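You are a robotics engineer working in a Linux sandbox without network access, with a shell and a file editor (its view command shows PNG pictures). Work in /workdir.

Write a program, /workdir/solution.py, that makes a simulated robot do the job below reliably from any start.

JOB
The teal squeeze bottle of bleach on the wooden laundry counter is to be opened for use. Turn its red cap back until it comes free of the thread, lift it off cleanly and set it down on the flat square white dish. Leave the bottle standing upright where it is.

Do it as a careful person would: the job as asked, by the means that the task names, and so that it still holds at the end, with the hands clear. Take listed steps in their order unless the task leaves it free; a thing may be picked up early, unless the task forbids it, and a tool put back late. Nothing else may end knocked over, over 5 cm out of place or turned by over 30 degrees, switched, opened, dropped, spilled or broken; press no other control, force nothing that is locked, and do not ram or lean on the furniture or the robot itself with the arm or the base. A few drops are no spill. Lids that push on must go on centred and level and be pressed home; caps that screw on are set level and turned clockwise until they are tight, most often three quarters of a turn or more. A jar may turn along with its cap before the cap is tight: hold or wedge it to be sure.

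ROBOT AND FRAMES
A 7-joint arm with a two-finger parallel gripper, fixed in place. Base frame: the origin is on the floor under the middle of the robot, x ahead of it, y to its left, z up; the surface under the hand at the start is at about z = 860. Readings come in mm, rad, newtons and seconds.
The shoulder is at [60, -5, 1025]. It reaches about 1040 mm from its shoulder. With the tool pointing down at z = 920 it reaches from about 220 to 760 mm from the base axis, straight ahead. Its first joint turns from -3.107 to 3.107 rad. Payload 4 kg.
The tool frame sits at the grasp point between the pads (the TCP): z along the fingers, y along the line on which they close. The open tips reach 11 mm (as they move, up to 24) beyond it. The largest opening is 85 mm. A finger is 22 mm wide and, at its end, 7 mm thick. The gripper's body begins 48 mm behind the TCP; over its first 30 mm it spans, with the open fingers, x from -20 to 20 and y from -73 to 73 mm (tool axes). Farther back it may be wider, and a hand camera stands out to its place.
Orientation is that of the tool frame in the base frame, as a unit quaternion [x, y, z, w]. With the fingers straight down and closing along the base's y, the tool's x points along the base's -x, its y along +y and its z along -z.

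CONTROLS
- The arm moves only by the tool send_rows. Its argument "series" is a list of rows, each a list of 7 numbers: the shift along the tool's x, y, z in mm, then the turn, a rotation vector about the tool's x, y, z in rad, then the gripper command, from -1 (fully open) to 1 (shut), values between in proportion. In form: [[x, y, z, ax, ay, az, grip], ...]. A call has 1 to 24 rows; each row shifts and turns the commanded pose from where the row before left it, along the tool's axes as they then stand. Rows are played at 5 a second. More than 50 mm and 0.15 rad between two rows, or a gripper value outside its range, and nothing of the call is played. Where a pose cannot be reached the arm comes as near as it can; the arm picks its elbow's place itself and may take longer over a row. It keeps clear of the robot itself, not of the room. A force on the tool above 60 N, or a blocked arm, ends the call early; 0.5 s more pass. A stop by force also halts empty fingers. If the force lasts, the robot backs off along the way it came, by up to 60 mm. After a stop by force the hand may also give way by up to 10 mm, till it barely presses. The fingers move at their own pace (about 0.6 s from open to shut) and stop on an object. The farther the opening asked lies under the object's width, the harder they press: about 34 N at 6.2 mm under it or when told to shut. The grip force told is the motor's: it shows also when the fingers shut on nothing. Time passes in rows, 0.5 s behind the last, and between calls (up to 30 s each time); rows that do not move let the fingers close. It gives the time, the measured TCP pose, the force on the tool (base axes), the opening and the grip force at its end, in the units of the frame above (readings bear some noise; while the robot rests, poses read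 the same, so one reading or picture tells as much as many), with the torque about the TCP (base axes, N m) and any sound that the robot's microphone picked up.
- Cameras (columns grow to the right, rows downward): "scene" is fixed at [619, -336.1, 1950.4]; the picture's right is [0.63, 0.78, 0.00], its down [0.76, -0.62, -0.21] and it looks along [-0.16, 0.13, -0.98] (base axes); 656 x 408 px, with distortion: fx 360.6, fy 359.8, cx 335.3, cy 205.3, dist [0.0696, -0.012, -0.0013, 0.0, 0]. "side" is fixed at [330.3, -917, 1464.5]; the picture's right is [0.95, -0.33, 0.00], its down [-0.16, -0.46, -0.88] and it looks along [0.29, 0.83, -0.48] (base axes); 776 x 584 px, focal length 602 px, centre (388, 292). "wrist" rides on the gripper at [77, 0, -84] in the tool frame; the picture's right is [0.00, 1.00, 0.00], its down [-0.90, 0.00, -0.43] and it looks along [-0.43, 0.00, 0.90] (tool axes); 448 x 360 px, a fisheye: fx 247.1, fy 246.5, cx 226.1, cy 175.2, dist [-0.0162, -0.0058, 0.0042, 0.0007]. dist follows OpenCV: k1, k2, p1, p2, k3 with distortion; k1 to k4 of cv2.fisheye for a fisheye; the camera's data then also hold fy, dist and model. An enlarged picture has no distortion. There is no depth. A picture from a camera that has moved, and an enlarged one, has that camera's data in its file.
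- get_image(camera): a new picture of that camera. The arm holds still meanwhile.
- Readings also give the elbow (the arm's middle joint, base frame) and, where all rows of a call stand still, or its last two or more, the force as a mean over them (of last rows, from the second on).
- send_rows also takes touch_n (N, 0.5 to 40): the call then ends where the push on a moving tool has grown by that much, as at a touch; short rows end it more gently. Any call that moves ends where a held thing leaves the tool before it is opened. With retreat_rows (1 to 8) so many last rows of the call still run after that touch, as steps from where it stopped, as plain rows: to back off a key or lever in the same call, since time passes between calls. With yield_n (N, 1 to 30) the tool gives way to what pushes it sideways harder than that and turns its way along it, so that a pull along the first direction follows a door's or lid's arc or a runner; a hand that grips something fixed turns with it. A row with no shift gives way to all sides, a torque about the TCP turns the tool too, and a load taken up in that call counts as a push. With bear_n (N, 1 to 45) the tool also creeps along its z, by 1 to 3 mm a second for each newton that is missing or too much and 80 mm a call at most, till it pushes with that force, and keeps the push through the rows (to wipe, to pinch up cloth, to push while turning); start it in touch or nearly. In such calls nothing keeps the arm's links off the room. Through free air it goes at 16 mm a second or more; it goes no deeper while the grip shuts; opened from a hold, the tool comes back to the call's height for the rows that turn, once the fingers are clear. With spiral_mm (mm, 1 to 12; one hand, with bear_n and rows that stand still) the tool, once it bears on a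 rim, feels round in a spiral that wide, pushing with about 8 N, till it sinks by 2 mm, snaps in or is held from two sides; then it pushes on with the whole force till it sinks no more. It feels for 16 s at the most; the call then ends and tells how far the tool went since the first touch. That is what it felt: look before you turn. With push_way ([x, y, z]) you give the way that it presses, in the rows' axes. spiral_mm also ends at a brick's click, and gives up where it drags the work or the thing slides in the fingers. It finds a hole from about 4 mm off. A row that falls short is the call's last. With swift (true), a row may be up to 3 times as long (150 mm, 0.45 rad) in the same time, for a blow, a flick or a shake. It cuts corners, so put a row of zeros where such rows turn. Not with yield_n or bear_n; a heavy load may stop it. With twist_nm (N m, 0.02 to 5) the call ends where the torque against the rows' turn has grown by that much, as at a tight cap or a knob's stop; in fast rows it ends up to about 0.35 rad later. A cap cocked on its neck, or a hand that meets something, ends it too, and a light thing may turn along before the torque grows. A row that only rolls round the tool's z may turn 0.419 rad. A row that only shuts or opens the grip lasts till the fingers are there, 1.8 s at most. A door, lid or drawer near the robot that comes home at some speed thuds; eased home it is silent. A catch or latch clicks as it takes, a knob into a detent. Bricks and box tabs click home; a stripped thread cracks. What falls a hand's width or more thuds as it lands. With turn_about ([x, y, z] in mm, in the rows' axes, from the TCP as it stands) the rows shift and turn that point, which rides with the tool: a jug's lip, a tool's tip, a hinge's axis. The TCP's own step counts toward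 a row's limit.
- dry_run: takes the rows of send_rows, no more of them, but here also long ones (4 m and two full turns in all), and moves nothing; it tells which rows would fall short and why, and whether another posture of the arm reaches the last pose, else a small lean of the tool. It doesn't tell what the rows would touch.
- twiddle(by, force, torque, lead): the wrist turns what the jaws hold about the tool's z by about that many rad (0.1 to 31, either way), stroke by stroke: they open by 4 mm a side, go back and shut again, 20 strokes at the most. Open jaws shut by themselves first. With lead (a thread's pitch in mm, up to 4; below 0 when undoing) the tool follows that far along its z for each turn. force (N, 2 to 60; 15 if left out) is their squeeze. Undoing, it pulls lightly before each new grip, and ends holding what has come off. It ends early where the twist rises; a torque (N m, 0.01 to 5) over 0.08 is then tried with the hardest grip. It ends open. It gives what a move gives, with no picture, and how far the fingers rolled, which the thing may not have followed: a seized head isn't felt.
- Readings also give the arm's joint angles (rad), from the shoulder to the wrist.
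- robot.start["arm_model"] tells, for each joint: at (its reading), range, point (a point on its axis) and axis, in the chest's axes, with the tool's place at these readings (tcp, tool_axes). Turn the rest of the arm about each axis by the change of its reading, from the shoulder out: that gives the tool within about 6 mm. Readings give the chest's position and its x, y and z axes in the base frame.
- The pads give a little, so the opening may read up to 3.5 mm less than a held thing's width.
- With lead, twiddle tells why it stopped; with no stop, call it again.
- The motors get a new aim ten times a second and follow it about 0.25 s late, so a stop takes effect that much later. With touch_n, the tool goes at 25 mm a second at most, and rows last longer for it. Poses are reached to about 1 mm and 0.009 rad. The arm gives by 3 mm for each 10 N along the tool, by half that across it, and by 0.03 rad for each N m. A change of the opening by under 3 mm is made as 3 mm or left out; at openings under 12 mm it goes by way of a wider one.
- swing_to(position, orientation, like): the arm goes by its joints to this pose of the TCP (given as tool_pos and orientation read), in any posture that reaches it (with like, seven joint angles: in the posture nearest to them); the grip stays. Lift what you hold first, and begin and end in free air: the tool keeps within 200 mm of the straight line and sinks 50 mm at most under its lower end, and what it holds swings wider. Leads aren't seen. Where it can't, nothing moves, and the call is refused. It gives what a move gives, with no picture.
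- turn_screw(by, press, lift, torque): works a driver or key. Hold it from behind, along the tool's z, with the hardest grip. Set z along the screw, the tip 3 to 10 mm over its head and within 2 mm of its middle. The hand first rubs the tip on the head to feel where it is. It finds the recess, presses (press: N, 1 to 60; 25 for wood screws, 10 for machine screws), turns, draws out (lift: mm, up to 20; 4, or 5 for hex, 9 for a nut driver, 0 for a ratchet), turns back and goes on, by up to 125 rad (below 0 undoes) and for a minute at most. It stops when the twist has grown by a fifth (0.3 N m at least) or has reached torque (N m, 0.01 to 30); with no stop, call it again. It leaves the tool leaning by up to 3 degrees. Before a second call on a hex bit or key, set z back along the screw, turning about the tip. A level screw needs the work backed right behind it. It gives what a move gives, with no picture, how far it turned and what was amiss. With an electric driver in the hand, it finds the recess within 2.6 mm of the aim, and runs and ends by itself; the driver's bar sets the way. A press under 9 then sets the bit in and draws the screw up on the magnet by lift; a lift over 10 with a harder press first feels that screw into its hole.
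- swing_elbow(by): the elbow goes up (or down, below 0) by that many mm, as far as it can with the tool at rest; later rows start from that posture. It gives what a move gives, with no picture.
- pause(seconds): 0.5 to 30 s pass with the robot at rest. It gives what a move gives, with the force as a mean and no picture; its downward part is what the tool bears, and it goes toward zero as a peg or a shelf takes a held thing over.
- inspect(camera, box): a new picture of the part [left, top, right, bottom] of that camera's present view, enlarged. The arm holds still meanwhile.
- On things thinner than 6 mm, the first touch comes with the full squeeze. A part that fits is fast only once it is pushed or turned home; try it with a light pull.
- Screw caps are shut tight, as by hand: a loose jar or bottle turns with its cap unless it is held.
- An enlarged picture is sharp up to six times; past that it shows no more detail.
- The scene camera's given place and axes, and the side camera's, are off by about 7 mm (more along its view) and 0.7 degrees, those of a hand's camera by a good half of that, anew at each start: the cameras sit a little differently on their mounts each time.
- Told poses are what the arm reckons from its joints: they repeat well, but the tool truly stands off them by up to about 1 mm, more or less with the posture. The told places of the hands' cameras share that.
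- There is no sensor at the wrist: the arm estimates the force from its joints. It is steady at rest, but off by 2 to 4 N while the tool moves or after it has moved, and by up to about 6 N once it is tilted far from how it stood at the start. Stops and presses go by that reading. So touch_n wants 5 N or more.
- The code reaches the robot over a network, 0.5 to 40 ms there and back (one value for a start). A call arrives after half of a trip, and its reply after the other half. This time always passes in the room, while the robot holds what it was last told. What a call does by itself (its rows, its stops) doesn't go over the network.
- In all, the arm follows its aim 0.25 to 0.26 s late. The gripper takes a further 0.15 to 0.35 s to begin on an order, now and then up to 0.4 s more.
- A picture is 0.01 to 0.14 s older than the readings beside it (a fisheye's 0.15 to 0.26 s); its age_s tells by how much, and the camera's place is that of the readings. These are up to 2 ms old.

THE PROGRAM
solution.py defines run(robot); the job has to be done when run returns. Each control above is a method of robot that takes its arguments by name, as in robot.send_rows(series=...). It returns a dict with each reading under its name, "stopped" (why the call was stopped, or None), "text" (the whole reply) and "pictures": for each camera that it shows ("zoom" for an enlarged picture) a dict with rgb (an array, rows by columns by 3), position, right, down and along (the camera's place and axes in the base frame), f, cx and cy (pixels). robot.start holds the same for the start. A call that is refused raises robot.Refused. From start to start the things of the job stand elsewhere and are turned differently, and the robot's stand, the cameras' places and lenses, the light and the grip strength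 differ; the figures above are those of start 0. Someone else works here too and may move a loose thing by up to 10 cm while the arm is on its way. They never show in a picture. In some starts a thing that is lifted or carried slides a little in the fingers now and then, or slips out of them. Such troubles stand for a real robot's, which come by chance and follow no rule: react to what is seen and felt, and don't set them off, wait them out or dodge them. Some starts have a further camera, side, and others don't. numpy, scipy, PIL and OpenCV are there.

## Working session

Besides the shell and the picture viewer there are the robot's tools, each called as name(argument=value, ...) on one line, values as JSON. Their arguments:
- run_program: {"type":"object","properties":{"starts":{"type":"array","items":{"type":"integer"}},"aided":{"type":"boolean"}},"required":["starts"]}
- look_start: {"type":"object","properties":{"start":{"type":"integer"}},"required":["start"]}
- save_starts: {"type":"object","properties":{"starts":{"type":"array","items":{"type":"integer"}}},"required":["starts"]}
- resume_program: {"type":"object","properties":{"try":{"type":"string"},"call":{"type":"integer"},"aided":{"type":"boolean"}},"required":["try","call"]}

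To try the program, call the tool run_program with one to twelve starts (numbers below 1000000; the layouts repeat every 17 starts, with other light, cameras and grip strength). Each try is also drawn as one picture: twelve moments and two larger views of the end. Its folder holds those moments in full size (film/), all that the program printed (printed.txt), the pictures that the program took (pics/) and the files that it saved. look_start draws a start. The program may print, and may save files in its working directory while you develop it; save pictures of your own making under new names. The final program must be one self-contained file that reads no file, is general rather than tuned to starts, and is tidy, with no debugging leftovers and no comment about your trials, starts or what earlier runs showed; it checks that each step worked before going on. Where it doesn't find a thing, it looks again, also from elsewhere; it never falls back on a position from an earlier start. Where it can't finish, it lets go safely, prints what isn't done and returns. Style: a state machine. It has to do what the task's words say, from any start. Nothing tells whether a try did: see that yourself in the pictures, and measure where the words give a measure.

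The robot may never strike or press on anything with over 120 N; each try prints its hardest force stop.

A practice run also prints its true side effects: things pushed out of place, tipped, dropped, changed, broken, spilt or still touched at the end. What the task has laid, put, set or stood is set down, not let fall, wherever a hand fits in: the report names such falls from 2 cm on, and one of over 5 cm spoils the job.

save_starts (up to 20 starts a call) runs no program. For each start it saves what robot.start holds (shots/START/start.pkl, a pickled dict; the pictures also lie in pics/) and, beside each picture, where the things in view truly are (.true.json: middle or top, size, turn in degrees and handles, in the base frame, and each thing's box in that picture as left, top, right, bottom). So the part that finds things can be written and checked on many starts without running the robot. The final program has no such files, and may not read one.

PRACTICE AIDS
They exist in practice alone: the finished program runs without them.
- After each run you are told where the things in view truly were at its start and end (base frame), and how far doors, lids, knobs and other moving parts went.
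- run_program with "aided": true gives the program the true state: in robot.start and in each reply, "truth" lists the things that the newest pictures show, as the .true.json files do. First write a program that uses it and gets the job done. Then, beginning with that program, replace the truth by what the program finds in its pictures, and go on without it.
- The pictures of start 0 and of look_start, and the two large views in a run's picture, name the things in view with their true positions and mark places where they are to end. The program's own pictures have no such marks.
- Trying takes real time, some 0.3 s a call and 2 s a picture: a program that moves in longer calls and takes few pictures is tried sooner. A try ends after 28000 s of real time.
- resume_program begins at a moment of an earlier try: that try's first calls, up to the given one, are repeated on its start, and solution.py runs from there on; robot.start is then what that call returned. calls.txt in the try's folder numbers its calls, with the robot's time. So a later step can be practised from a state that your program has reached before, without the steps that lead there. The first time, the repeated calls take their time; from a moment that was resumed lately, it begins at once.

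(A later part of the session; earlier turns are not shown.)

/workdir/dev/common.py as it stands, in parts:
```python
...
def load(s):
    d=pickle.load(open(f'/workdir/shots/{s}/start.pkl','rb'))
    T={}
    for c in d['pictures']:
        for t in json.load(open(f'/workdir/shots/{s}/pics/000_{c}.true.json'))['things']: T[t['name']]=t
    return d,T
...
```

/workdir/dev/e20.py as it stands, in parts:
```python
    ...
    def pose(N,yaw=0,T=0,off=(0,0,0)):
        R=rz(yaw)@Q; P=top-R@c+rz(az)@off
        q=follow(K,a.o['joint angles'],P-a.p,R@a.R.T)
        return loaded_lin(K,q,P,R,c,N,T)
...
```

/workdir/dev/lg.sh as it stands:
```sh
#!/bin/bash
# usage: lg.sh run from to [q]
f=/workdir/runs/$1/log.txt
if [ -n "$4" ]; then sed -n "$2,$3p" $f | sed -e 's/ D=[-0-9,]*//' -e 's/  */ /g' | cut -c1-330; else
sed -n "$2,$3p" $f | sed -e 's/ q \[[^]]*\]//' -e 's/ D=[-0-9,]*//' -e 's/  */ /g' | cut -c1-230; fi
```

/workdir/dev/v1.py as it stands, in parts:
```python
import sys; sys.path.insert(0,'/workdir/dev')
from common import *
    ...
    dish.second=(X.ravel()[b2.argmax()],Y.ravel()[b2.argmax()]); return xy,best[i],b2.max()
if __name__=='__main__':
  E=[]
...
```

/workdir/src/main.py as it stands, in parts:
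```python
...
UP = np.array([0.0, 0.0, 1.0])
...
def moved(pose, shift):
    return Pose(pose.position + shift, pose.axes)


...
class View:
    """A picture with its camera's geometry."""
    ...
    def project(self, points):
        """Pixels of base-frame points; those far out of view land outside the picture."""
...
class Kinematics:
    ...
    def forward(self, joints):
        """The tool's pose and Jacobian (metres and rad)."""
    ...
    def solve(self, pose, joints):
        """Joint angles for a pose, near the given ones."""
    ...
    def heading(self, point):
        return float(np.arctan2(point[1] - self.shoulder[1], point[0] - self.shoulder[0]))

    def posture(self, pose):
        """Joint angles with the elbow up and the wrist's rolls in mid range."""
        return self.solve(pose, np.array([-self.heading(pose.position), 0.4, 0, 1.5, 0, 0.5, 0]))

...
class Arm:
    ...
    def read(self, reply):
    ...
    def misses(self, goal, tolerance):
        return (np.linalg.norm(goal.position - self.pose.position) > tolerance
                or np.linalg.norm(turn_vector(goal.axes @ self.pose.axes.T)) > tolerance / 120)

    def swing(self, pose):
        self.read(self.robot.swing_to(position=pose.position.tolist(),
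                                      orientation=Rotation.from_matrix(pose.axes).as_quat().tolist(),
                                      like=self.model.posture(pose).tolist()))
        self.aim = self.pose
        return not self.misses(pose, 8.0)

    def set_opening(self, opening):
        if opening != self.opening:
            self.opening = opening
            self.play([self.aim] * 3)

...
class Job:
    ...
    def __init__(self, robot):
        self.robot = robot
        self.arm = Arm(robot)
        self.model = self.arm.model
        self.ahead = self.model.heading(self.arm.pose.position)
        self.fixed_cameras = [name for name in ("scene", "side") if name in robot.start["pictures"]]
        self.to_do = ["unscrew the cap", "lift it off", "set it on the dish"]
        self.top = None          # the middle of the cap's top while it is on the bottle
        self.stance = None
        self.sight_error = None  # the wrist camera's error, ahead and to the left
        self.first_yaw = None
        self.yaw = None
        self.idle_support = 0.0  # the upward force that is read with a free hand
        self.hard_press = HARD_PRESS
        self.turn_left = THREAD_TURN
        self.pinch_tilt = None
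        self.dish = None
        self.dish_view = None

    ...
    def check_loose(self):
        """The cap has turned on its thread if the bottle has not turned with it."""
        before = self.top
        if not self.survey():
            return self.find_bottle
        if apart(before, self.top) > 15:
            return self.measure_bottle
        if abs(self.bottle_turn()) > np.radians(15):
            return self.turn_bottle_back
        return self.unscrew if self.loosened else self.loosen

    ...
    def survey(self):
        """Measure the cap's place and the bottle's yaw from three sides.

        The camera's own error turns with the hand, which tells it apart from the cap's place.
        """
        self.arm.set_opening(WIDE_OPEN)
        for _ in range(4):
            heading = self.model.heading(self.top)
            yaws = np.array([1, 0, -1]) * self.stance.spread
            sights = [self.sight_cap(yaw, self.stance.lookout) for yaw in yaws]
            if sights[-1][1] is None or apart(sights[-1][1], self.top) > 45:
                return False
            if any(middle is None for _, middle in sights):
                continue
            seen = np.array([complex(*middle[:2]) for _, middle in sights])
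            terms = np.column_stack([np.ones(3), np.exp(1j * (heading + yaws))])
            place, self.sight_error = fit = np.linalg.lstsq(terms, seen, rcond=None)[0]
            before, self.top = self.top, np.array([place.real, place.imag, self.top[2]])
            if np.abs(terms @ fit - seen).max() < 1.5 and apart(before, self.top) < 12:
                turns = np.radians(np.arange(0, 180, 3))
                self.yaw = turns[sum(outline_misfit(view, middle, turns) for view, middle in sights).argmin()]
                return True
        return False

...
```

```bash
cd /workdir && cat > dev/show.py <<'E'
import sys,pickle,numpy as np,cv2
sys.path.insert(0,'/workdir/src'); import main as M
from PIL import Image
def pics(run): return pickle.load(open(f'/workdir/runs/{run}/pics.pkl','rb'))
def sheet(ims,cols,name):
    h=max(i.shape[0] for i in ims);w=max(i.shape[1] for i in ims)
    rows=(len(ims)+cols-1)//cols;S=np.zeros((rows*h,cols*w,3),np.uint8)
    for k,i in enumerate(ims): S[k//cols*h:k//cols*h+i.shape[0],k%cols*w:k%cols*w+i.shape[1]]=i
    Image.fromarray(S).save(name)
def mark(p,lab=''):
    v=M.View(p);im=np.array(p['rgb'],np.uint8).copy()
    for m,c in((v.red,(255,255,0)),(v.teal,(255,0,255))):
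        cv2.drawContours(im,cv2.findContours(m.astype(np.uint8),cv2.RETR_LIST,cv2.CHAIN_APPROX_NONE)[0],-1,c,1)
    cv2.putText(im,lab,(4,14),0,0.45,(0,255,0),1);return im
if __name__=='__main__':
    ims=[]
    for a in sys.argv[1:]:
        run,ns=a.split(':');P={p[0]:p for p in pics(run)}
        for n in ns.split(','): ims.append(mark(P[int(n)][3],f'{run} {n}'))
    sheet(ims,3,'/tmp/s.png')
E
python dev/show.py 029_start6:10,12,14 028_start0:31,33,35; dev/lg.sh 029_start10 78 101 q
```

```text
== lift_cap
66 send_ 8 t=137.1 [ 317.1 383.4 1140.2] F [ 0.6 0.7 -0.2] w=35.3/28.9 q [-1.6 -0.5 -2. 1.1 -0.5 1.8 0.4] B=317,383,991 y-52 t0 L=316,384,1128 rel160 t0 
67 send_ 7 t=139.0 [ 317.6 382.5 1173. ] F [ 0.2 0.7 -0.7] w=35.3/28.8 q [-1.7 -0.5 -2. 1. -0.5 1.9 0.4] B=317,383,991 y-52 t0 L=317,383,1160 rel160 t0 
 -> lift_cap top [ 317.4 382.2 1129.7] yaw 153 err (5.2+5.4j) dish None idle -1.3 B=317,383,991 y-52 t0 L=317,383,1160 rel160 t0
== find_dish
68 get_image scene B=317,383,991 y-52 t0 L=317,383,1160 rel160 t0
 -> find_dish top [ 317.4 382.2 1129.7] yaw 153 err (5.2+5.4j) dish [ 79.5 341.5 867. ] idle -1.3 B=317,383,991 y-52 t0 L=317,383,1160 rel160 t0
== aim_at_dish
69 send_ 15 t=144.8 [ 231.5 357.8 1177.5] F [ 0.6 0.5 -0.4] w=35.3/29.0 q [-1.6 -0.2 -2.5 1.2 -0.1 1.7 0.2] B=317,383,991 y-52 t0 L=231,358,1165 rel171 t0 
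70 send_ 11 t=145.5 [ 232. 357.9 1177.4] F [ 0.4 0.6 -0.5] w=35.3/28.3 q [-1.6 -0.2 -2.5 1.2 -0.2 1.7 0.2] B=317,383,991 y-52 t0 L=231,358,1165 rel171 t0 
71 get_image wrist B=317,383,991 y-52 t0 L=231,358,1165 rel171 t0
 -> aim_at_dish top [ 317.4 382.2 1129.7] yaw 153 err (5.2+5.4j) dish [ 73.5 353.5 867. ] idle -1.3 B=317,383,991 y-52 t0 L=231,358,1165 rel171 t0
== set_down
72 send_ 13 t=146.8 [ 231.2 357.2 1177.5] F [ 0.5 0.5 -0.6] w=35.3/28.8 q [-1.6 -0.2 -2.5 1.2 -0.1 1.7 0.2] B=317,383,991 y-52 t0 L=231,357,1165 rel171 t0 
73 send_ 13 t=147.6 [ 231.2 357.2 1177.4] F [ 0.4 0.4 -0.5] w=35.3/29.0 q [-1.6 -0.2 -2.5 1.2 -0.1 1.7 0.2] B=317,383,991 y-52 t0 L=231,357,1165 rel171 t0 
74 send_ 13 t=148.3 [ 231.2 357.2 1177.4] F [ 0.5 0.4 -0.4] w=35.3/28.8 q [-1.6 -0.2 -2.5 1.2 -0.1 1.7 0.2] B=317,383,991 y-52 t0 L=231,357,1165 rel171 t0 
75 send_ 13 t=149.0 [ 231.2 357.2 1177.4] F [ 0.6 0.5 -0.5] w=35.3/28.4 q [-1.6 -0.2 -2.5 1.2 -0.1 1.7 0.2] B=317,383,991 y-52 t0 L=231,357,1165 rel171 t0 
 -> set_down top [ 317.4 382.2 1129.7] yaw 153 err (5.2+5.4j) dish [ 73.5 353.5 867. ] idle -1.3 B=317,383,991 y-52 t0 L=231,357,1165 rel171 t0
== aim_at_dish
76 send_ 11 t=149.8 [ 231.2 357.2 1177.4] F [ 0.5 0.5 -0.5] w=35.3/28.2 q [-1.6 -0.2 -2.5 1.2 -0.1 1.7 0.2] B=317,383,991 y-52 t0 L=231,357,1165 rel171 t0 
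77 send_ 11 t=150.5 [ 231.2 357.2 1177.4] F [ 0.5 0.6 -0.5] w=35.3/28.3 q [-1.6 -0.2 -2.5 1.2 -0.1 1.7 0.2] B=317,383,991 y-52 t0 L=231,357,1165 rel171 t0 
78 get_image wrist B=317,383,991 y-52 t0 L=231,357,1165 rel171 t0
 -> aim_at_dish top [ 317.4 382.2 1129.7] yaw 153 err (5.2+5.4j) dish [ 73.5 353.5 867. ] idle -1.3 B=317,383,991 y-52 t0 L=231,357,1165 rel171 t0
== set_down
```

View /tmp/s.png

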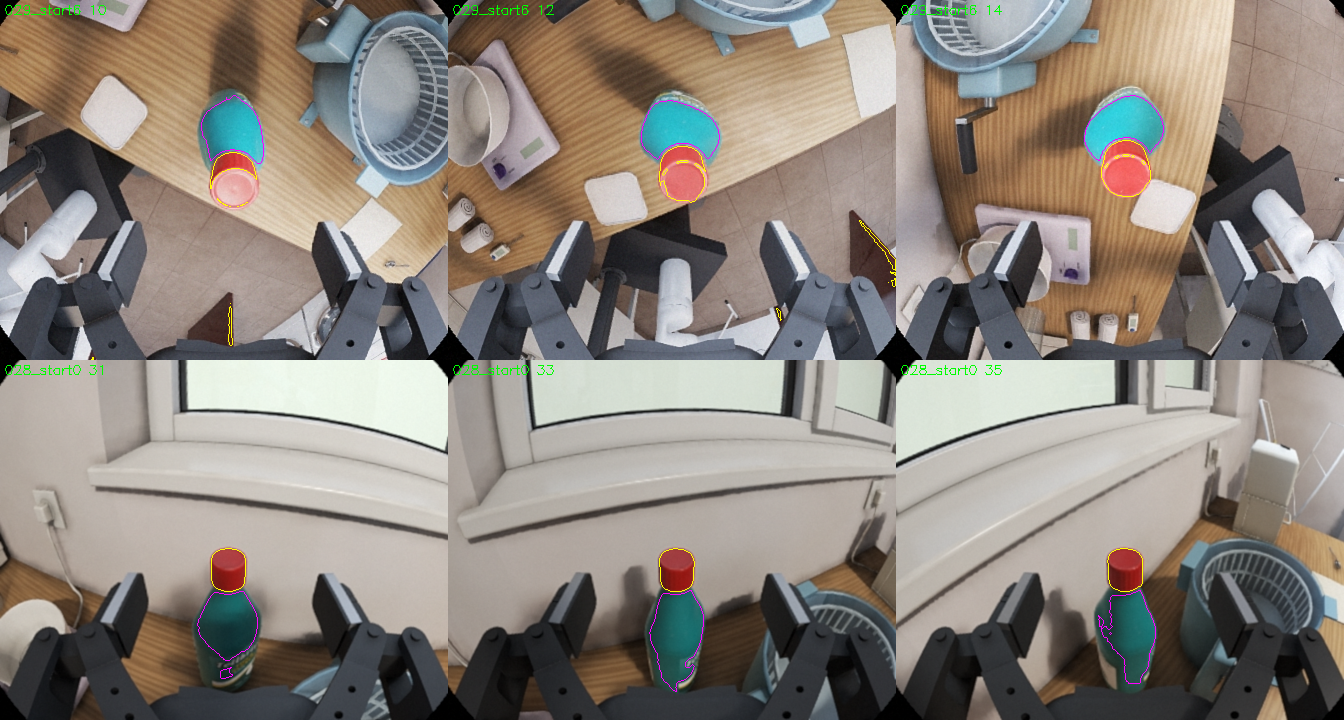

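```bash
cd /workdir && for r in 029_start10 029_start11; do grep -E '^[0-9]+ (send|swing)' runs/$r/log.txt | sed -e 's/ F \[[^]]*\]//' -e 's/w=[^ ]*//' -e 's/ B=.*//' -e 's/t=[^ ]*//' -e 's/  */ /g' | awk 'NR<45 && NR%2==1'; echo; done; python - <<'E'
import pickle
d=pickle.load(open('shots/0/start.pkl','rb'));print(d['arm_model']['range'])
E
grep -n "swing" dev/base.py dev/e1[89].py dev/e2*.py | head
```

```text
2 swing 0 [ 287.9 335.7 1235.3] q [-1.6 -0.4 -1.9 0.9 -0.5 2. 0.4] 
5 send_ 11 [ 320.8 384.9 1193.3] q [-1.7 -0.6 -1.9 0.9 -0.6 2. 0.4] 
9 send_ 11 [ 318.3 381.2 1142.4] q [-1.6 -0.5 -2. 1.1 -0.5 1.8 0.4] 
12 send_ 11 [ 318.6 381.7 1079. ] q [-1.6 -0.6 -2. 1.3 -0.5 1.6 0.5] 
14 send_ 5 [ 318.7 380.7 1083.6] q [-1.5 -0.6 -1.9 1.3 -0.6 1.7 0.1] 
16 send_ 24 [ 318.1 381.2 1078.7] q [-1.6 -0.6 -2. 1.3 -0.5 1.6 0.5] 
18 send_ 3 [ 318.7 381.3 1084.7] q [-1.6 -0.5 -2.1 1.3 -0.4 1.6 0.9] 
20 send_ 4 [ 318. 382. 1079.] q [-1.6 -0.5 -2. 1.3 -0.5 1.6 0.5] 
22 send_ 3 [ 318.3 381.8 1084.7] q [-1.6 -0.5 -2.1 1.3 -0.4 1.6 0.9] 
24 send_ 5 [ 318.7 380.9 1083.8] q [-1.6 -0.5 -2. 1.3 -0.5 1.6 0.5] 
26 send_ 11 [ 318.1 382.3 1195. ] q [-1.8 -0.5 -2.2 0.9 -0.4 1.9 1.3] 
29 send_ 11 [ 319. 381.1 1194.1] q [-1.7 -0.5 -2. 0.9 -0.5 2. 0.4] 
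33 send_ 11 [ 318. 382.4 1145.1] q [-1.6 -0.5 -2. 1.1 -0.5 1.8 0.4] 
36 send_ 11 [ 318.2 382.6 1079.7] q [-1.6 -0.5 -2. 1.3 -0.5 1.6 0.5] 
38 send_ 17 [ 317.1 382.2 1085. ] q [-1.5 -0.8 -1.5 1.3 -0.8 1.8 -1.3] 
40 send_ 24 [ 317.7 382.6 1080.8] q [-1.6 -0.5 -2.1 1.3 -0.4 1.6 0.8] 
42 send_ 3 [ 316.7 383.6 1087.6] q [-1.8 -0.4 -2.5 1.3 -0.3 1.5 2.2] 
44 send_ 8 [ 316.9 383.2 1087.5] q [-1.5 -0.8 -1.5 1.3 -0.8 1.8 -1.3] 
46 send_ 24 [ 317.6 382.3 1081.4] q [-1.6 -0.5 -2.1 1.3 -0.4 1.6 0.8] 
48 send_ 3 [ 316.7 384.1 1089.2] q [-1.8 -0.4 -2.5 1.3 -0.2 1.6 2.2] 
50 send_ 17 [ 318.2 382.6 1087. ] q [-1.6 -0.5 -2. 1.3 -0.5 1.6 0.4] 
52 send_ 11 [ 317.7 382.7 1197.5] q [-1.8 -0.5 -2.3 0.9 -0.4 1.9 1.3] 

2 swing 0 [ 377.8 264.8 1235.4] q [ 0.2 0.4 -0.9 0.9 0.4 2. -0.3] 
5 send_ 11 [ 423.5 303.6 1192.8] q [ 0.3 0.5 -0.9 0.8 0.4 1.9 -0.3] 
9 send_ 11 [ 429.1 303.9 1142.7] q [ 0.2 0.5 -0.9 1. 0.4 1.8 -0.3] 
12 send_ 3 [ 428.9 304.1 1084.5] q [ 0.2 0.5 -0.9 1.2 0.4 1.6 -0.3] 
14 send_ 3 [ 428.1 304.4 1083.4] q [ 0.2 0.5 -0.9 1.2 0.4 1.6 -0.3] 
16 send_ 5 [ 428.8 303.9 1077.8] q [ 0.2 0.5 -0.8 1.2 0.4 1.5 -0.7] 
18 send_ 24 [ 428.4 304. 1078.3] q [ 0.1 0.6 -1. 1.2 0.5 1.6 0.1] 
20 send_ 5 [ 427.5 304.4 1082.2] q [ 0.2 0.6 -0.9 1.2 0.4 1.6 -0.3] 
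22 send_ 5 [ 427. 304.6 1078.6] q [ 0.1 0.6 -1. 1.2 0.5 1.6 0.1] 
24 send_ 3 [ 427.5 304.3 1083.6] q [ 0.1 0.6 -1. 1.2 0.5 1.6 0.1] 
26 send_ 12 [ 428.4 304.8 1193.3] q [ 0.3 0.6 -0.9 0.8 0.5 1.9 -0.3] 
29 send_ 11 [ 428.5 304.3 1193.5] q [ 0.3 0.6 -0.9 0.8 0.5 1.9 -0.3] 
33 send_ 11 [ 428.6 304.1 1144.1] q [ 0.2 0.5 -0.9 1. 0.4 1.8 -0.3] 
36 send_ 11 [ 428.7 304.5 1079. ] q [ 0.2 0.5 -0.9 1.2 0.4 1.6 -0.3] 
38 send_ 17 [ 428.3 303.4 1083.3] q [ 0.4 0.4 -0.4 1.2 0.2 1.5 -2.1] 
40 send_ 24 [ 428. 303.9 1080.3] q [ 0.1 0.6 -1. 1.2 0.5 1.6 0. ] 
42 send_ 3 [ 427.9 304. 1084.6] q [ 0.1 0.7 -1.4 1.2 0.7 1.7 1.4] 
44 send_ 8 [ 427.6 303.9 1084.7] q [ 0.4 0.4 -0.5 1.2 0.2 1.5 -2.1] 
46 send_ 24 [ 428.3 303.7 1080.7] q [ 0.1 0.6 -1. 1.2 0.5 1.6 -0. ] 
48 send_ 3 [ 426.9 304.8 1083.5] q [ 0.1 0.8 -1.4 1.2 0.8 1.7 1.4] 
50 send_ 17 [ 427.8 304. 1086.1] q [ 0.2 0.6 -1. 1.2 0.4 1.6 -0.3] 
52 send_ 11 [ 428.5 303.6 1196.2] q [ 0.3 0.6 -1.1 0.8 0.6 2. 0.7] 

[[-3.05433, 3.05433], [-2.19911, 2.19911], [-3.05433, 3.05433], [0.03491, 2.53073], [-3.05433, 3.05433], [-2.04204, 2.04204], [-3.05433, 3.05433]]
dev/base.py:102:def swing(a,P,Q,like):
dev/base.py:103:    return a.take(a.r.swing_to(position=list(map(float,P)),orientation=list(map(float,Rot.from_matrix(Q).as_quat())),like=list(map(float,like))))
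dev/base.py:111:    swing(a,P,Q,q)
```

```bash
cd /workdir && for r in runs/02[89]_start*; do echo -n "$r "; grep -E '^[0-9]+ (swing)' $r/log.txt | sed -e 's/ F \[[^]]*\]//' -e 's/w=[^ ]*//' -e 's/ B=.*//' -e 's/  */ /g' | head -3 | tr '\n' '|'; echo; done; sed -n 95,125p dev/base.py; python - <<'E'
import pickle,sys,numpy as np
np.set_printoptions(precision=2,suppress=True)
for s in range(17):
    d=pickle.load(open(f'shots/{s}/start.pkl','rb'));print(s,d['tool_pos'],np.array(d['orientation']),np.array(d['joint angles']),d['chest position'])
E
```

```text
runs/028_start0 2 swing 0 t=8.7 [ 598.3 -258.4 1235.5] q [-0.7 0.1 -0.3 2.1 -0. -0.4 0. ] |143 swing 0 t=261.7 [ 640.4 -279.9 1236.3] q [-0.2 0.3 0.4 1.1 -0.2 1. 0.1] |
runs/028_start5 2 swing 0 t=7.8 [ 456.2 -125.6 1236.5] q [-0.1 0.3 0.3 0.9 -0.1 2. 0.1] |
runs/029_start1 
runs/029_start10 2 swing 0 t=7.8 [ 287.9 335.7 1235.3] q [-1.6 -0.4 -1.9 0.9 -0.5 2. 0.4] |
runs/029_start11 2 swing 0 t=7.7 [ 377.8 264.8 1235.4] q [ 0.2 0.4 -0.9 0.9 0.4 2. -0.3] |
runs/029_start12 2 swing 0 t=8.3 [ 593.4 228.2 1235.8] q [-0.2 0. -0.7 2.1 -0. -0.4 0. ] |137 swing 0 t=263.4 [ 642.7 252.8 1235.9] q [ 0.2 0.4 -0.3 1. 0.2 1.2 -0.1] |
runs/029_start13 2 swing 0 t=7.1 [ 437.2 -342.2 1235.9] q [ 0.8 -0.6 1. 2.3 2.2 0.8 -1.9] |
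runs/029_start14 2 swing 0 t=8.2 [ 415.5 275.7 1235.7] q [ 0.3 0.5 -0.8 0.7 0.4 2. -0.2] |
runs/029_start2 2 swing 0 t=7.5 [ 321.5 -622.9 1235.3] q [ 1. -0.7 1.6 1.9 2.3 0.7 -1.8] |90 swing 0 t=164.5 [ 344.2 -661.5 1236.3] q [ 1.4 -1. 1.1 1.1 1.8 1.5 -0.6] |
runs/029_start4 2 swing 0 t=9.2 [ 597. 264.5 1235.6] q [ 0.4 0.1 -0. 2.1 0. -0.4 -0. ] |94 swing 0 t=183.4 [ 630.1 291.4 1236.3] q [ 0.2 0.3 -0.4 1.1 0.2 1. -0.1] |
runs/029_start6 2 swing 0 t=8.0 [ 460.9 156.9 1235.7] q [ 0.2 0.4 -0.3 0.8 0.1 2. -0.1] |30 swing 0 t=51.6 [ 454.4 157.2 1235.6] q [ 0.2 0.3 -0.3 0.8 0.1 2. -0.1] |60 swing 0 t=97.4 [ 454.2 157.5 1236.2] q [ 0.2 0.3 -0.3 0.8 0.1 2. -0.1] |
runs/029_start7 
runs/029_start8 
runs/029_start9 
        q=np.array(q,float);Wt=np.array([1/300]*3+[1]*3)
        for i in range(its):
            p,R,J,_=s.fk(q);e=np.r_[P-p,Rot.from_matrix(Q@R.T).as_rotvec()]*Wt;J=J*Wt[:,None]
            Ji=J.T@np.linalg.inv(J@J.T+1e-4*np.eye(6));d=Ji@e
            if i<its-15: d+=0.3*(np.eye(7)-Ji@J)@(-q*np.array([0,0,1,0,0.05,0,0.05]))
            q=np.clip(q+d/max(1,np.abs(d).max()/0.3),s.lim[:,0]+.02,s.lim[:,1]-.02)
        return q,np.linalg.norm(e)
def swing(a,P,Q,like):
    return a.take(a.r.swing_to(position=list(map(float,P)),orientation=list(map(float,Rot.from_matrix(Q).as_quat())),like=list(map(float,like))))
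def level_setup(a,robot,h,back=130,th=np.pi/2,dpsi=0.0):
    b=np.array(a.T['thick bleach bottle']['centre'])
    az=np.arctan2(b[1],b[0]-60); psi=az+dpsi
    Q=hand(psi,th); u=np.array([np.cos(psi),np.sin(psi),0])
    K=Kin(robot.start)
    P=np.array([b[0],b[1],h])-u*back
    q,e=K.ik(P,Q,[-az,0.4,0,2.0,0,-0.8,0])
    swing(a,P,Q,q)
    return b,psi,Q,u
def way(a): return list(map(float,a.R.T@[0,0,-1.]))
def bservo(a,N,Q,g,C,F0,kl=0.25,its=5,tol=1.5):
    for k in range(its):
        F=np.array(a.o['ft_force'])-F0; w=tilt_err(a,Q)
        if k and np.hypot(*F[:2])<tol and np.linalg.norm(w)<0.004: break
        d=np.array([F[0]*kl,F[1]*kl,0])
        a.send([[*map(float,a.R.T@d),*map(float,a.R.T@w),g]]+[[0,0,0,0,0,0,g]]*2,turn_about=list(map(float,C)),bear_n=N,push_way=way(a))
        if a.o['stopped']: a.log('STOP'); print(a.o['stopped'])
def rv(w): return Rot.from_rotvec(w).as_matrix()
def play(a,poses,g,step=8,ang=0.05,still=0,**kw):
    rows=[];p,R=a.cp.copy(),a.cR.copy()
    for P,Q in poses:
        w=Rot.from_matrix(R.T@Q).as_rotvec()
0 [359.7, 110.3, 1234.0] [0. 1. 0. 0.] [ 0.09  0.06 -0.28  1.2   0.02  1.89  2.77] [0.1, -0.1, 1024.8]
1 [392.9, 239.7, 1234.1] [0. 1. 0. 0.] [ 0.63  0.28  0.02  0.92 -0.01  1.94  2.52] [0.1, -0.1, 1024.8]
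2 [217.8, -306.7, 1234.1] [0. 1. 0. 0.] [-0.91  0.11  0.23  1.14 -0.03  1.9  -2.01] [-0.1, -0.1, 1024.8]
3 [372.3, -54.4, 1234.3] [-0.  1.  0.  0.] [ 0.45  0.03  0.67  1.23 -0.02  1.89 -2.93] [0.0, 0.0, 1024.7]
4 [372.0, -56.1, 1234.1] [-0.  1.  0.  0.] [ 0.33  0.04  0.54  1.22 -0.02  1.89 -2.93] [-0.0, 0.0, 1024.7]
5 [399.9, 226.1, 1233.8] [-0.  1.  0.  0.] [ 0.49  0.28 -0.15  0.92  0.05  1.94  2.52] [0.2, -0.0, 1024.7]
6 [368.4, 75.1, 1256.3] [0. 1. 0. 0.] [ 2.24 -0.38  1.35  1.14  0.42  2.05  2.44] [-0.1, -0.1, 1024.8]
7 [142.6, 347.9, 1234.2] [0. 1. 0. 0.] [ 1.36  0.14  0.04  1.1  -0.01  1.9   1.81] [-0.1, -0.2, 1024.9]
8 [188.4, 325.3, 1233.8] [0. 1. 0. 0.] [ 1.27  0.12  0.09  1.12 -0.01  1.9   1.96] [-0.1, -0.1, 1024.9]
9 [354.6, 124.2, 1233.5] [ 0.  1.  0. -0.] [ 0.08  0.06 -0.35  1.19  0.02  1.89  2.72] [-0.1, 0.1, 1024.9]
10 [299.7, 227.6, 1234.5] [0. 1. 0. 0.] [0.76 0.08 0.   1.17 0.   1.89 2.38] [-0.1, -0.1, 1024.8]
11 [232.6, 295.7, 1256.1] [0. 1. 0. 0.] [ 1.06  0.13  0.03  1.04 -0.    1.97  2.1 ] [0.0, -0.1, 1024.7]
12 [376.2, -8.3, 1234.3] [0. 1. 0. 0.] [ 1.92 -0.4   1.29  1.24  0.42  1.98  2.66] [-0.0, -0.0, 1024.7]
13 [155.2, -342.8, 1234.5] [-0.  1. -0.  0.] [-1.01  0.13  0.37  1.11 -0.05  1.9  -1.78] [-0.2, -0.1, 1024.6]
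14 [367.5, -79.2, 1269.6] [ 0.  1. -0.  0.] [ 0.44  0.08  0.81  1.07 -0.06  2.02 -2.8 ] [0.1, -0.1, 1025.0]
15 [376.4, -3.4, 1233.9] [0. 1. 0. 0.] [ 1.94 -0.41  1.29  1.24  0.43  1.99  2.64] [-0.1, 0.2, 1024.9]
16 [369.8, 70.4, 1233.8] [0. 1. 0. 0.] [ 2.15 -0.37  1.33  1.24  0.39  1.97  2.46] [0.1, -0.1, 1024.9]
```

```bash
cd /workdir && python - <<'E'
s=open('src/main.py').read()
s=s.replace("np.array([-self.heading(pose.position), 0.4, 0, 1.5, 0, 0.5, 0])","np.array([self.heading(pose.position), 0.4, 0, 1.5, 0, 0.5, 0])")
old=s[s.index("    def swing(self, pose):"):s.index("    def set_opening")]
new='''    def swing(self, pose, joints=None, splits=2):
        """Go by the joints into a good posture; if that strays too far, by way of the middle."""
        joints = self.model.posture(pose) if joints is None else joints
        try:
            self.read(self.robot.swing_to(position=pose.position.tolist(), like=joints.tolist(),
                                          orientation=Rotation.from_matrix(pose.axes).as_quat().tolist()))
        except self.robot.Refused:
            halfway = (self.joints + joints) / 2
            middle = self.model.forward(halfway)[0]
            middle = moved(middle, max(pose.position[2] - middle.position[2], 0) * UP)
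            return (splits > 0 and self.swing(middle, self.model.solve(middle, halfway), splits - 1)
                    and self.swing(pose, joints, splits - 1))
        self.aim = self.pose
        return not self.misses(pose, 8.0)

'''
s=s.replace(old,new)
s=s.replace("        self.yaw = None\n","        self.yaw = None\n        self.loosened = False\n")
open('src/main.py','w').write(s)
E
cat > dev/build.sh <<'E'
#!/bin/bash
cd /workdir && cat src/main.py dev/hooks.py > solution.py && python -c "import solution"
E
chmod +x dev/build.sh; dev/build.sh; sed -i 's/np.abs(terms @ fit - seen).max() < 1.5/np.abs(terms @ fit - seen).max() < 3.5/; s/> np.radians(15)/> np.radians(28)/' solution.py
```

```text
(no output)
```

run_program(starts=[1,3,7,8,9,10,15,16,23,30], aided=true)

```text
start 1: the program ran to its end; ended at 299 s after 142 calls; force stops 0; side effects: none; picture: runs/030_start1/film.png
truly, at the start (base frame, mm): thick bleach bottle middle [626.0, 413.0, 991.0], turned 60.0 degrees; tablet dish middle [474.0, 170.0, 864.0], turned -10.0 degrees; lid middle [626.0, 413.0, 1112.0], turned 60.0 degrees; spin dryer crank middle [640.0, 267.0, 1013.0], turned to 0.0 degrees (shut 0.0, open 360.0); hand spa dial middle [306.0, 440.0, 897.0], turned to 0.0 degrees (shut 0.0, open 120.0); hand spa middle [407.0, 473.0, 915.0], turned -44.0 degrees
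truly, at the end (base frame, mm): thick bleach bottle middle [626.0, 413.0, 991.0], turned 61.0 degrees; tablet dish middle [474.0, 170.0, 864.0], turned -10.0 degrees; spin dryer crank middle [640.0, 267.0, 1013.0], turned to 0.0 degrees (shut 0.0, open 360.0); lid middle [478.0, 177.0, 878.0], turned 2.0 degrees; spin dryer lid middle [782.0, 127.0, 1014.0], turned to -0.0 degrees (shut 0.0, open 95.0); spin dryer basket middle [784.0, 130.0, 932.0], turned to 0.0 degrees (shut 0.0, open 360.0); hand spa dial middle [306.0, 440.0, 897.0], turned to 0.0 degrees (shut 0.0, open 120.0); hand spa middle [407.0, 473.0, 915.0], turned -44.0 degrees
truly, parts that move: spin dryer crank turns from 0 (shut) to 360 (open) degrees: 0 at the start, 0 to 0 on the way, 0 at the end; hand spa dial turns from 0 (shut) to 120 (open) degrees: 0 at the start, 0 to 0 on the way, 0 at the end; spin dryer lid turns from 0 (shut) to 95 (open) degrees: -0 at the start, -0 to -0 on the way, -0 at the end; spin dryer basket turns from 0 (shut) to 360 (open) degrees: 0 at the start, 0 to 0 on the way, 0 at the end
Done: the cap lies on the dish and the bottle stands open in its place.
find_bottle measure_bottle loosen check_loose unscrew check_loose unscrew pinch_cap lift_cap find_dish aim_at_dish set_down verify

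start 3: the program ran to its end; ended at 236 s after 112 calls; force stops 0; side effects: none; picture: runs/030_start3/film.png
truly, at the start (base frame, mm): thick bleach bottle middle [841.0, 290.0, 991.0], turned -69.0 degrees; tablet dish middle [601.0, 109.0, 864.0], turned 83.0 degrees
truly, at the end (base frame, mm): thick bleach bottle middle [842.0, 291.0, 991.0], turned -55.0 degrees; tablet dish middle [601.0, 109.0, 864.0], turned 83.0 degrees; spin dryer crank middle [716.0, 243.0, 1013.0], turned to 0.0 degrees (shut 0.0, open 360.0); lid middle [608.0, 110.0, 878.0], turned 30.0 degrees; spin dryer lid middle [841.0, 88.0, 1014.0], turned to -0.0 degrees (shut 0.0, open 95.0); spin dryer basket middle [845.0, 90.0, 932.0], turned to 0.0 degrees (shut 0.0, open 360.0)
truly, parts that move: spin dryer crank turns from 0 (shut) to 360 (open) degrees: 0 at the start, 0 to 0 on the way, 0 at the end; spin dryer lid turns from 0 (shut) to 95 (open) degrees: -0 at the start, -0 to -0 on the way, -0 at the end; spin dryer basket turns from 0 (shut) to 360 (open) degrees: 0 at the start, 0 to 0 on the way, 0 at the end; hand spa dial turns from 0 (shut) to 120 (open) degrees: 0 at the start, 0 to 0 on the way, 0 at the end
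Done: the cap lies on the dish and the bottle stands open in its place.
find_bottle measure_bottle loosen check_loose unscrew pinch_cap lift_cap find_dish aim_at_dish set_down verify

start 7: the program ran to its end; ended at 245 s after 118 calls; force stops 0; side effects: none; picture: runs/030_start7/film.png
truly, at the start (base frame, mm): thick bleach bottle middle [577.0, 374.0, 991.0], turned -127.0 degrees; tablet dish middle [234.0, 300.0, 864.0], turned -86.0 degrees; hand spa dial middle [326.0, 432.0, 897.0], turned to 0.0 degrees (shut 0.0, open 120.0); bath thermometer middle [65.0, 467.0, 868.0], turned -43.0 degrees; thermometer button middle [4.0, 524.0, 878.0], slid to -0.0 (shut 0.0, open 3.0); rolled face cloth middle [64.0, 573.0, 886.0]; rolled face cloth middle [128.0, 630.0, 886.0]
truly, at the end (base frame, mm): thick bleach bottle middle [576.0, 374.0, 991.0], turned -125.0 degrees; tablet dish middle [234.0, 300.0, 864.0], turned -86.0 degrees; lid middle [233.0, 298.0, 878.0], turned 113.0 degrees; hand spa dial middle [326.0, 432.0, 897.0], turned to 0.0 degrees (shut 0.0, open 120.0); hand spa middle [428.0, 456.0, 915.0], turned -48.0 degrees; bath thermometer middle [65.0, 467.0, 868.0], turned -43.0 degrees
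truly, parts that move: hand spa dial turns from 0 (shut) to 120 (open) degrees: 0 at the start, 0 to 0 on the way, 0 at the end; thermometer button slides from 0 (shut) to 3 (open) mm: -0 at the start, -0 to -0 on the way, -0 at the end; spin dryer crank turns from 0 (shut) to 360 (open) degrees: 0 at the start, 0 to 0 on the way, 0 at the end; spin dryer lid turns from 0 (shut) to 95 (open) degrees: -0 at the start, -0 to -0 on the way, -0 at the end; spin dryer basket turns from 0 (shut) to 360 (open) degrees: 0 at the start, 0 to 0 on the way, 0 at the end
Done: the cap lies on the dish and the bottle stands open in its place.
find_bottle measure_bottle loosen check_loose unscrew pinch_cap lift_cap find_dish aim_at_dish set_down verify

start 8: the program ran to its end; ended at 232 s after 109 calls; force stops 0; side effects: none; picture: runs/030_start8/film.png
truly, at the start (base frame, mm): thick bleach bottle middle [662.0, 431.0, 991.0], turned 99.0 degrees; tablet dish middle [425.0, 114.0, 864.0], turned 28.0 degrees; hand spa dial middle [329.0, 430.0, 897.0], turned to 0.0 degrees (shut 0.0, open 120.0); bath thermometer middle [68.0, 465.0, 868.0], turned -43.0 degrees; rolled face cloth middle [68.0, 572.0, 886.0]; thermometer button middle [7.0, 523.0, 878.0], slid to -0.0 (shut 0.0, open 3.0)
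truly, at the end (base frame, mm): thick bleach bottle middle [662.0, 431.0, 991.0], turned 102.0 degrees; tablet dish middle [425.0, 114.0, 864.0], turned 28.0 degrees; lid middle [422.0, 123.0, 878.0], turned -167.0 degrees; spin dryer crank middle [648.0, 232.0, 1013.0], turned to 0.0 degrees (shut 0.0, open 360.0); spin dryer lid middle [778.0, 81.0, 1014.0], turned to -0.0 degrees (shut 0.0, open 95.0); hand spa dial middle [329.0, 430.0, 897.0], turned to 0.0 degrees (shut 0.0, open 120.0)
truly, parts that move: hand spa dial turns from 0 (shut) to 120 (open) degrees: 0 at the start, 0 to 0 on the way, 0 at the end; thermometer button slides from 0 (shut) to 3 (open) mm: -0 at the start, -0 to -0 on the way, -0 at the end; spin dryer crank turns from 0 (shut) to 360 (open) degrees: 0 at the start, 0 to 0 on the way, 0 at the end; spin dryer lid turns from 0 (shut) to 95 (open) degrees: -0 at the start, -0 to -0 on the way, -0 at the end; spin dryer basket turns from 0 (shut) to 360 (open) degrees: 0 at the start, 0 to 0 on the way, 0 at the end; laundry cupboard right door turns from 0 (shut) to 95 (open) degrees: 0 at the start, 0 to 0 on the way, 0 at the end
Done: the cap lies on the dish and the bottle stands open in its place.
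find_bottle measure_bottle loosen check_loose unscrew pinch_cap lift_cap find_dish aim_at_dish set_down verify

start 9: the program ran to its end; ended at 230 s after 112 calls; force stops 0; side effects: none; picture: runs/030_start9/film.png
truly, at the start (base frame, mm): thick bleach bottle middle [655.0, 453.0, 991.0], turned 65.0 degrees; tablet dish middle [491.0, 28.0, 864.0], turned -18.0 degrees; spin dryer crank middle [624.0, 300.0, 1013.0], turned to 0.0 degrees (shut 0.0, open 360.0)
truly, at the end (base frame, mm): thick bleach bottle middle [655.0, 453.0, 991.0], turned 66.0 degrees; tablet dish middle [491.0, 28.0, 864.0], turned -18.0 degrees; lid middle [493.0, 33.0, 878.0], turned 145.0 degrees; spin dryer crank middle [624.0, 300.0, 1013.0], turned to 0.0 degrees (shut 0.0, open 360.0); spin dryer lid middle [761.0, 156.0, 1014.0], turned to -0.0 degrees (shut 0.0, open 95.0); spin dryer basket middle [764.0, 159.0, 932.0], turned to 0.0 degrees (shut 0.0, open 360.0)
truly, parts that move: spin dryer crank turns from 0 (shut) to 360 (open) degrees: 0 at the start, 0 to 0 on the way, 0 at the end; spin dryer lid turns from 0 (shut) to 95 (open) degrees: -0 at the start, -0 to -0 on the way, -0 at the end; hand spa dial turns from 0 (shut) to 120 (open) degrees: 0 at the start, 0 to 0 on the way, 0 at the end; spin dryer basket turns from 0 (shut) to 360 (open) degrees: 0 at the start, 0 to 0 on the way, 0 at the end; laundry top drawer slides from 0 (shut) to 380 (open) mm: 0 at the start, 0 to 0 on the way, 0 at the end
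Done: the cap lies on the dish and the bottle stands open in its place.
find_bottle measure_bottle loosen check_loose unscrew pinch_cap lift_cap find_dish aim_at_dish set_down verify

start 10: the program ran to its end; ended at 179 s after 77 calls; force stops 0; side effects: none; picture: runs/030_start10/film.png
truly, at the start (base frame, mm): thick bleach bottle middle [318.0, 382.0, 991.0], turned -56.0 degrees; tablet dish middle [79.0, 340.0, 864.0], turned -51.0 degrees; lid middle [318.0, 382.0, 1112.0], turned -56.0 degrees; spin dryer crank middle [293.0, 619.0, 1013.0], turned to 0.0 degrees (shut 0.0, open 360.0)
truly, at the end (base frame, mm): thick bleach bottle middle [318.0, 383.0, 991.0], turned -54.0 degrees; tablet dish middle [79.0, 340.0, 864.0], turned -51.0 degrees; lid middle [73.0, 353.0, 878.0], turned 47.0 degrees; hand spa dial middle [-71.0, 524.0, 897.0], turned to 0.0 degrees (shut 0.0, open 120.0); spin dryer crank middle [293.0, 619.0, 1013.0], turned to 0.0 degrees (shut 0.0, open 360.0); hand spa middle [-18.0, 615.0, 915.0], turned -2.0 degrees
truly, parts that move: spin dryer crank turns from 0 (shut) to 360 (open) degrees: 0 at the start, 0 to 0 on the way, 0 at the end; spin dryer lid turns from 0 (shut) to 95 (open) degrees: -0 at the start, -0 to -0 on the way, -0 at the end; spin dryer basket turns from 0 (shut) to 360 (open) degrees: 0 at the start, 0 to 0 on the way, 0 at the end; hand spa dial turns from 0 (shut) to 120 (open) degrees: 0 at the start, 0 to 0 on the way, 0 at the end; thermometer button slides from 0 (shut) to 3 (open) mm: -0 at the start, -0 to -0 on the way, -0 at the end; laundry cupboard right door turns from 0 (shut) to 95 (open) degrees: 0 at the start, 0 to 0 on the way, 0 at the end
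Done: the cap lies on the dish and the bottle stands open in its place.
find_bottle measure_bottle loosen check_loose unscrew pinch_cap lift_cap find_dish aim_at_dish set_down verify

start 15: the program ran to its end; ended at 195 s after 88 calls; force stops 0; side effects: none; picture: runs/030_start15/film.png
truly, at the start (base frame, mm): thick bleach bottle middle [484.0, 282.0, 991.0], turned 129.0 degrees; tablet dish middle [506.0, 117.0, 864.0], turned 125.0 degrees; lid middle [484.0, 282.0, 1112.0], turned 129.0 degrees; spin dryer crank middle [647.0, 222.0, 1013.0], turned to 0.0 degrees (shut 0.0, open 360.0)
truly, at the end (base frame, mm): thick bleach bottle middle [484.0, 283.0, 991.0], turned 129.0 degrees; tablet dish middle [506.0, 117.0, 864.0], turned 125.0 degrees; spin dryer crank middle [647.0, 222.0, 1013.0], turned to 0.0 degrees (shut 0.0, open 360.0); lid middle [511.0, 118.0, 878.0], turned 127.0 degrees; spin dryer lid middle [767.0, 63.0, 1014.0], turned to -0.0 degrees (shut 0.0, open 95.0); spin dryer basket middle [770.0, 65.0, 932.0], turned to 0.0 degrees (shut 0.0, open 360.0)
truly, parts that move: spin dryer crank turns from 0 (shut) to 360 (open) degrees: 0 at the start, 0 to 0 on the way, 0 at the end; hand spa dial turns from 0 (shut) to 120 (open) degrees: 0 at the start, 0 to 0 on the way, 0 at the end; spin dryer lid turns from 0 (shut) to 95 (open) degrees: -0 at the start, -0 to -0 on the way, -0 at the end; spin dryer basket turns from 0 (shut) to 360 (open) degrees: 0 at the start, 0 to 0 on the way, 0 at the end
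Done: the cap lies on the dish and the bottle stands open in its place.
find_bottle measure_bottle loosen check_loose unscrew pinch_cap lift_cap find_dish aim_at_dish set_down verify

start 16: the program ran to its end; ended at 179 s after 78 calls; force stops 0; side effects: none; picture: runs/030_start16/film.png
truly, at the start (base frame, mm): thick bleach bottle middle [381.0, 222.0, 991.0], turned 46.0 degrees; tablet dish middle [569.0, 30.0, 864.0], turned 138.0 degrees; lid middle [381.0, 222.0, 1112.0], turned 46.0 degrees; spin dryer crank middle [637.0, 287.0, 1013.0], turned to 0.0 degrees (shut 0.0, open 360.0)
truly, at the end (base frame, mm): thick bleach bottle middle [381.0, 223.0, 992.0], turned 48.0 degrees; tablet dish middle [569.0, 30.0, 864.0], turned 138.0 degrees; lid middle [569.0, 36.0, 878.0], turned -33.0 degrees; spin dryer lid middle [773.0, 141.0, 1014.0], turned to -0.0 degrees (shut 0.0, open 95.0); spin dryer crank middle [637.0, 287.0, 1013.0], turned to 0.0 degrees (shut 0.0, open 360.0); spin dryer basket middle [776.0, 144.0, 932.0], turned to 0.0 degrees (shut 0.0, open 360.0)
truly, parts that move: spin dryer crank turns from 0 (shut) to 360 (open) degrees: 0 at the start, 0 to 0 on the way, 0 at the end; hand spa dial turns from 0 (shut) to 120 (open) degrees: 0 at the start, 0 to 0 on the way, 0 at the end; spin dryer lid turns from 0 (shut) to 95 (open) degrees: -0 at the start, -0 to -0 on the way, -0 at the end; spin dryer basket turns from 0 (shut) to 360 (open) degrees: 0 at the start, 0 to 0 on the way, 0 at the end
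Done: the cap lies on the dish and the bottle stands open in its place.
find_bottle measure_bottle loosen check_loose unscrew pinch_cap lift_cap find_dish aim_at_dish set_down verify

start 23: the program ran to its end; ended at 177 s after 78 calls; force stops 0; side effects: none; picture: runs/030_start23/film.png
truly, at the start (base frame, mm): thick bleach bottle middle [521.0, 177.0, 991.0], turned 91.0 degrees; tablet dish middle [316.0, 228.0, 864.0], turned -146.0 degrees; lid middle [521.0, 177.0, 1112.0], turned 91.0 degrees; spin dryer crank middle [639.0, 325.0, 1013.0], turned to 0.0 degrees (shut 0.0, open 360.0); spin dryer lid middle [785.0, 190.0, 1014.0], turned to -0.0 degrees (shut 0.0, open 95.0)
truly, at the end (base frame, mm): thick bleach bottle middle [522.0, 178.0, 991.0], turned 94.0 degrees; tablet dish middle [316.0, 228.0, 864.0], turned -146.0 degrees; lid middle [317.0, 231.0, 878.0], turned 177.0 degrees; hand spa dial middle [299.0, 485.0, 897.0], turned to 0.0 degrees (shut 0.0, open 120.0); spin dryer crank middle [639.0, 325.0, 1013.0], turned to 0.0 degrees (shut 0.0, open 360.0)
truly, parts that move: spin dryer crank turns from 0 (shut) to 360 (open) degrees: 0 at the start, 0 to 0 on the way, 0 at the end; spin dryer lid turns from 0 (shut) to 95 (open) degrees: -0 at the start, -0 to -0 on the way, -0 at the end; spin dryer basket turns from 0 (shut) to 360 (open) degrees: 0 at the start, 0 to 0 on the way, 0 at the end; hand spa dial turns from 0 (shut) to 120 (open) degrees: 0 at the start, 0 to 0 on the way, 0 at the end
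Done: the cap lies on the dish and the bottle stands open in its place.
find_bottle measure_bottle loosen check_loose unscrew pinch_cap lift_cap find_dish aim_at_dish set_down verify

start 30: the program ran to its end; ended at 218 s after 109 calls; force stops 0; side effects: none; picture: runs/030_start30/film.png
truly, at the start (base frame, mm): thick bleach bottle middle [570.0, -445.0, 991.0], turned -126.0 degrees; tablet dish middle [378.0, -195.0, 864.0], turned 52.0 degrees; spin dryer lid middle [328.0, -523.0, 1014.0], turned to -0.0 degrees (shut 0.0, open 95.0); spin dryer crank middle [464.0, -378.0, 1013.0], turned to 0.0 degrees (shut 0.0, open 360.0); spin dryer basket middle [331.0, -526.0, 932.0], turned to 0.0 degrees (shut 0.0, open 360.0); lid middle [570.0, -445.0, 1112.0], turned -126.0 degrees
truly, at the end (base frame, mm): thick bleach bottle middle [570.0, -443.0, 991.0], turned -120.0 degrees; tablet dish middle [378.0, -195.0, 864.0], turned 52.0 degrees; spin dryer crank middle [464.0, -378.0, 1013.0], turned to 0.0 degrees (shut 0.0, open 360.0); lid middle [388.0, -200.0, 878.0], turned -8.0 degrees; spin dryer lid middle [328.0, -523.0, 1014.0], turned to -0.0 degrees (shut 0.0, open 95.0); hand spa dial middle [628.0, -39.0, 897.0], turned to 0.0 degrees (shut 0.0, open 120.0); spin dryer basket middle [331.0, -526.0, 932.0], turned to 0.0 degrees (shut 0.0, open 360.0); hand spa middle [663.0, -138.0, 915.0], turned -132.0 degrees
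truly, parts that move: spin dryer lid turns from 0 (shut) to 95 (open) degrees: -0 at the start, -0 to -0 on the way, -0 at the end; spin dryer crank turns from 0 (shut) to 360 (open) degrees: 0 at the start, 0 to 0 on the way, 0 at the end; spin dryer basket turns from 0 (shut) to 360 (open) degrees: 0 at the start, 0 to 0 on the way, 0 at the end; hand spa dial turns from 0 (shut) to 120 (open) degrees: 0 at the start, 0 to 0 on the way, 0 at the end
Done: the cap lies on the dish and the bottle stands open in its place.
find_bottle measure_bottle loosen check_loose unscrew pinch_cap lift_cap find_dish aim_at_dish set_down verify
```

```bash
cd /workdir && cat > dev/mkset.py <<'E'
import glob,pickle,numpy as np,sys
S=[]
for f in sorted(glob.glob('/workdir/runs/*/pics.pkl')):
    run=f.split('/')[-2]
    if int(run[:3])<28: continue
    P=pickle.load(open(f,'rb')); groups=[];last=None
    for p in P:
        if p[2]!='wrist' or p[1] not in('measure_bottle','check_loose','pinch_cap'): last=None; continue
        if last!=p[1]: groups.append([])
        last=p[1]; groups[-1].append(p)
    k=0
    for g in groups:
        g=g[:len(g)//3*3][-3:]
        if len(g)==3 and k<3 and 'lid' in g[-1][4]: S.append((run,g)); k+=1
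pickle.dump(S,open('/tmp/set.pkl','wb'));print(len(S))
E
python dev/mkset.py; cat > dev/t1.py <<'E'
import sys,pickle,numpy as np,cv2
sys.path.insert(0,'/workdir/dev');from show import *
S=pickle.load(open('/tmp/set.pkl','rb'));ims=[];seen=set()
for run,g in S:
    if run in seen: continue
    seen.add(run)
    for p in g[::2]:
        v=M.View(p[3]);c=v.project(np.array(p[4]['lid']['centre'])-[0,0,55])[0].astype(int)
        im=np.array(p[3]['rgb'],np.uint8)[c[1]-75:c[1]+75,c[0]-55:c[0]+55]
        im=cv2.resize(im,None,fx=1.4,fy=1.4,interpolation=cv2.INTER_CUBIC);cv2.putText(im,run[9:],(2,12),0,.4,(0,255,0));ims.append(im)
sheet(ims,10,'/tmp/s.png')
E
python dev/t1.py
```

```text
60
```

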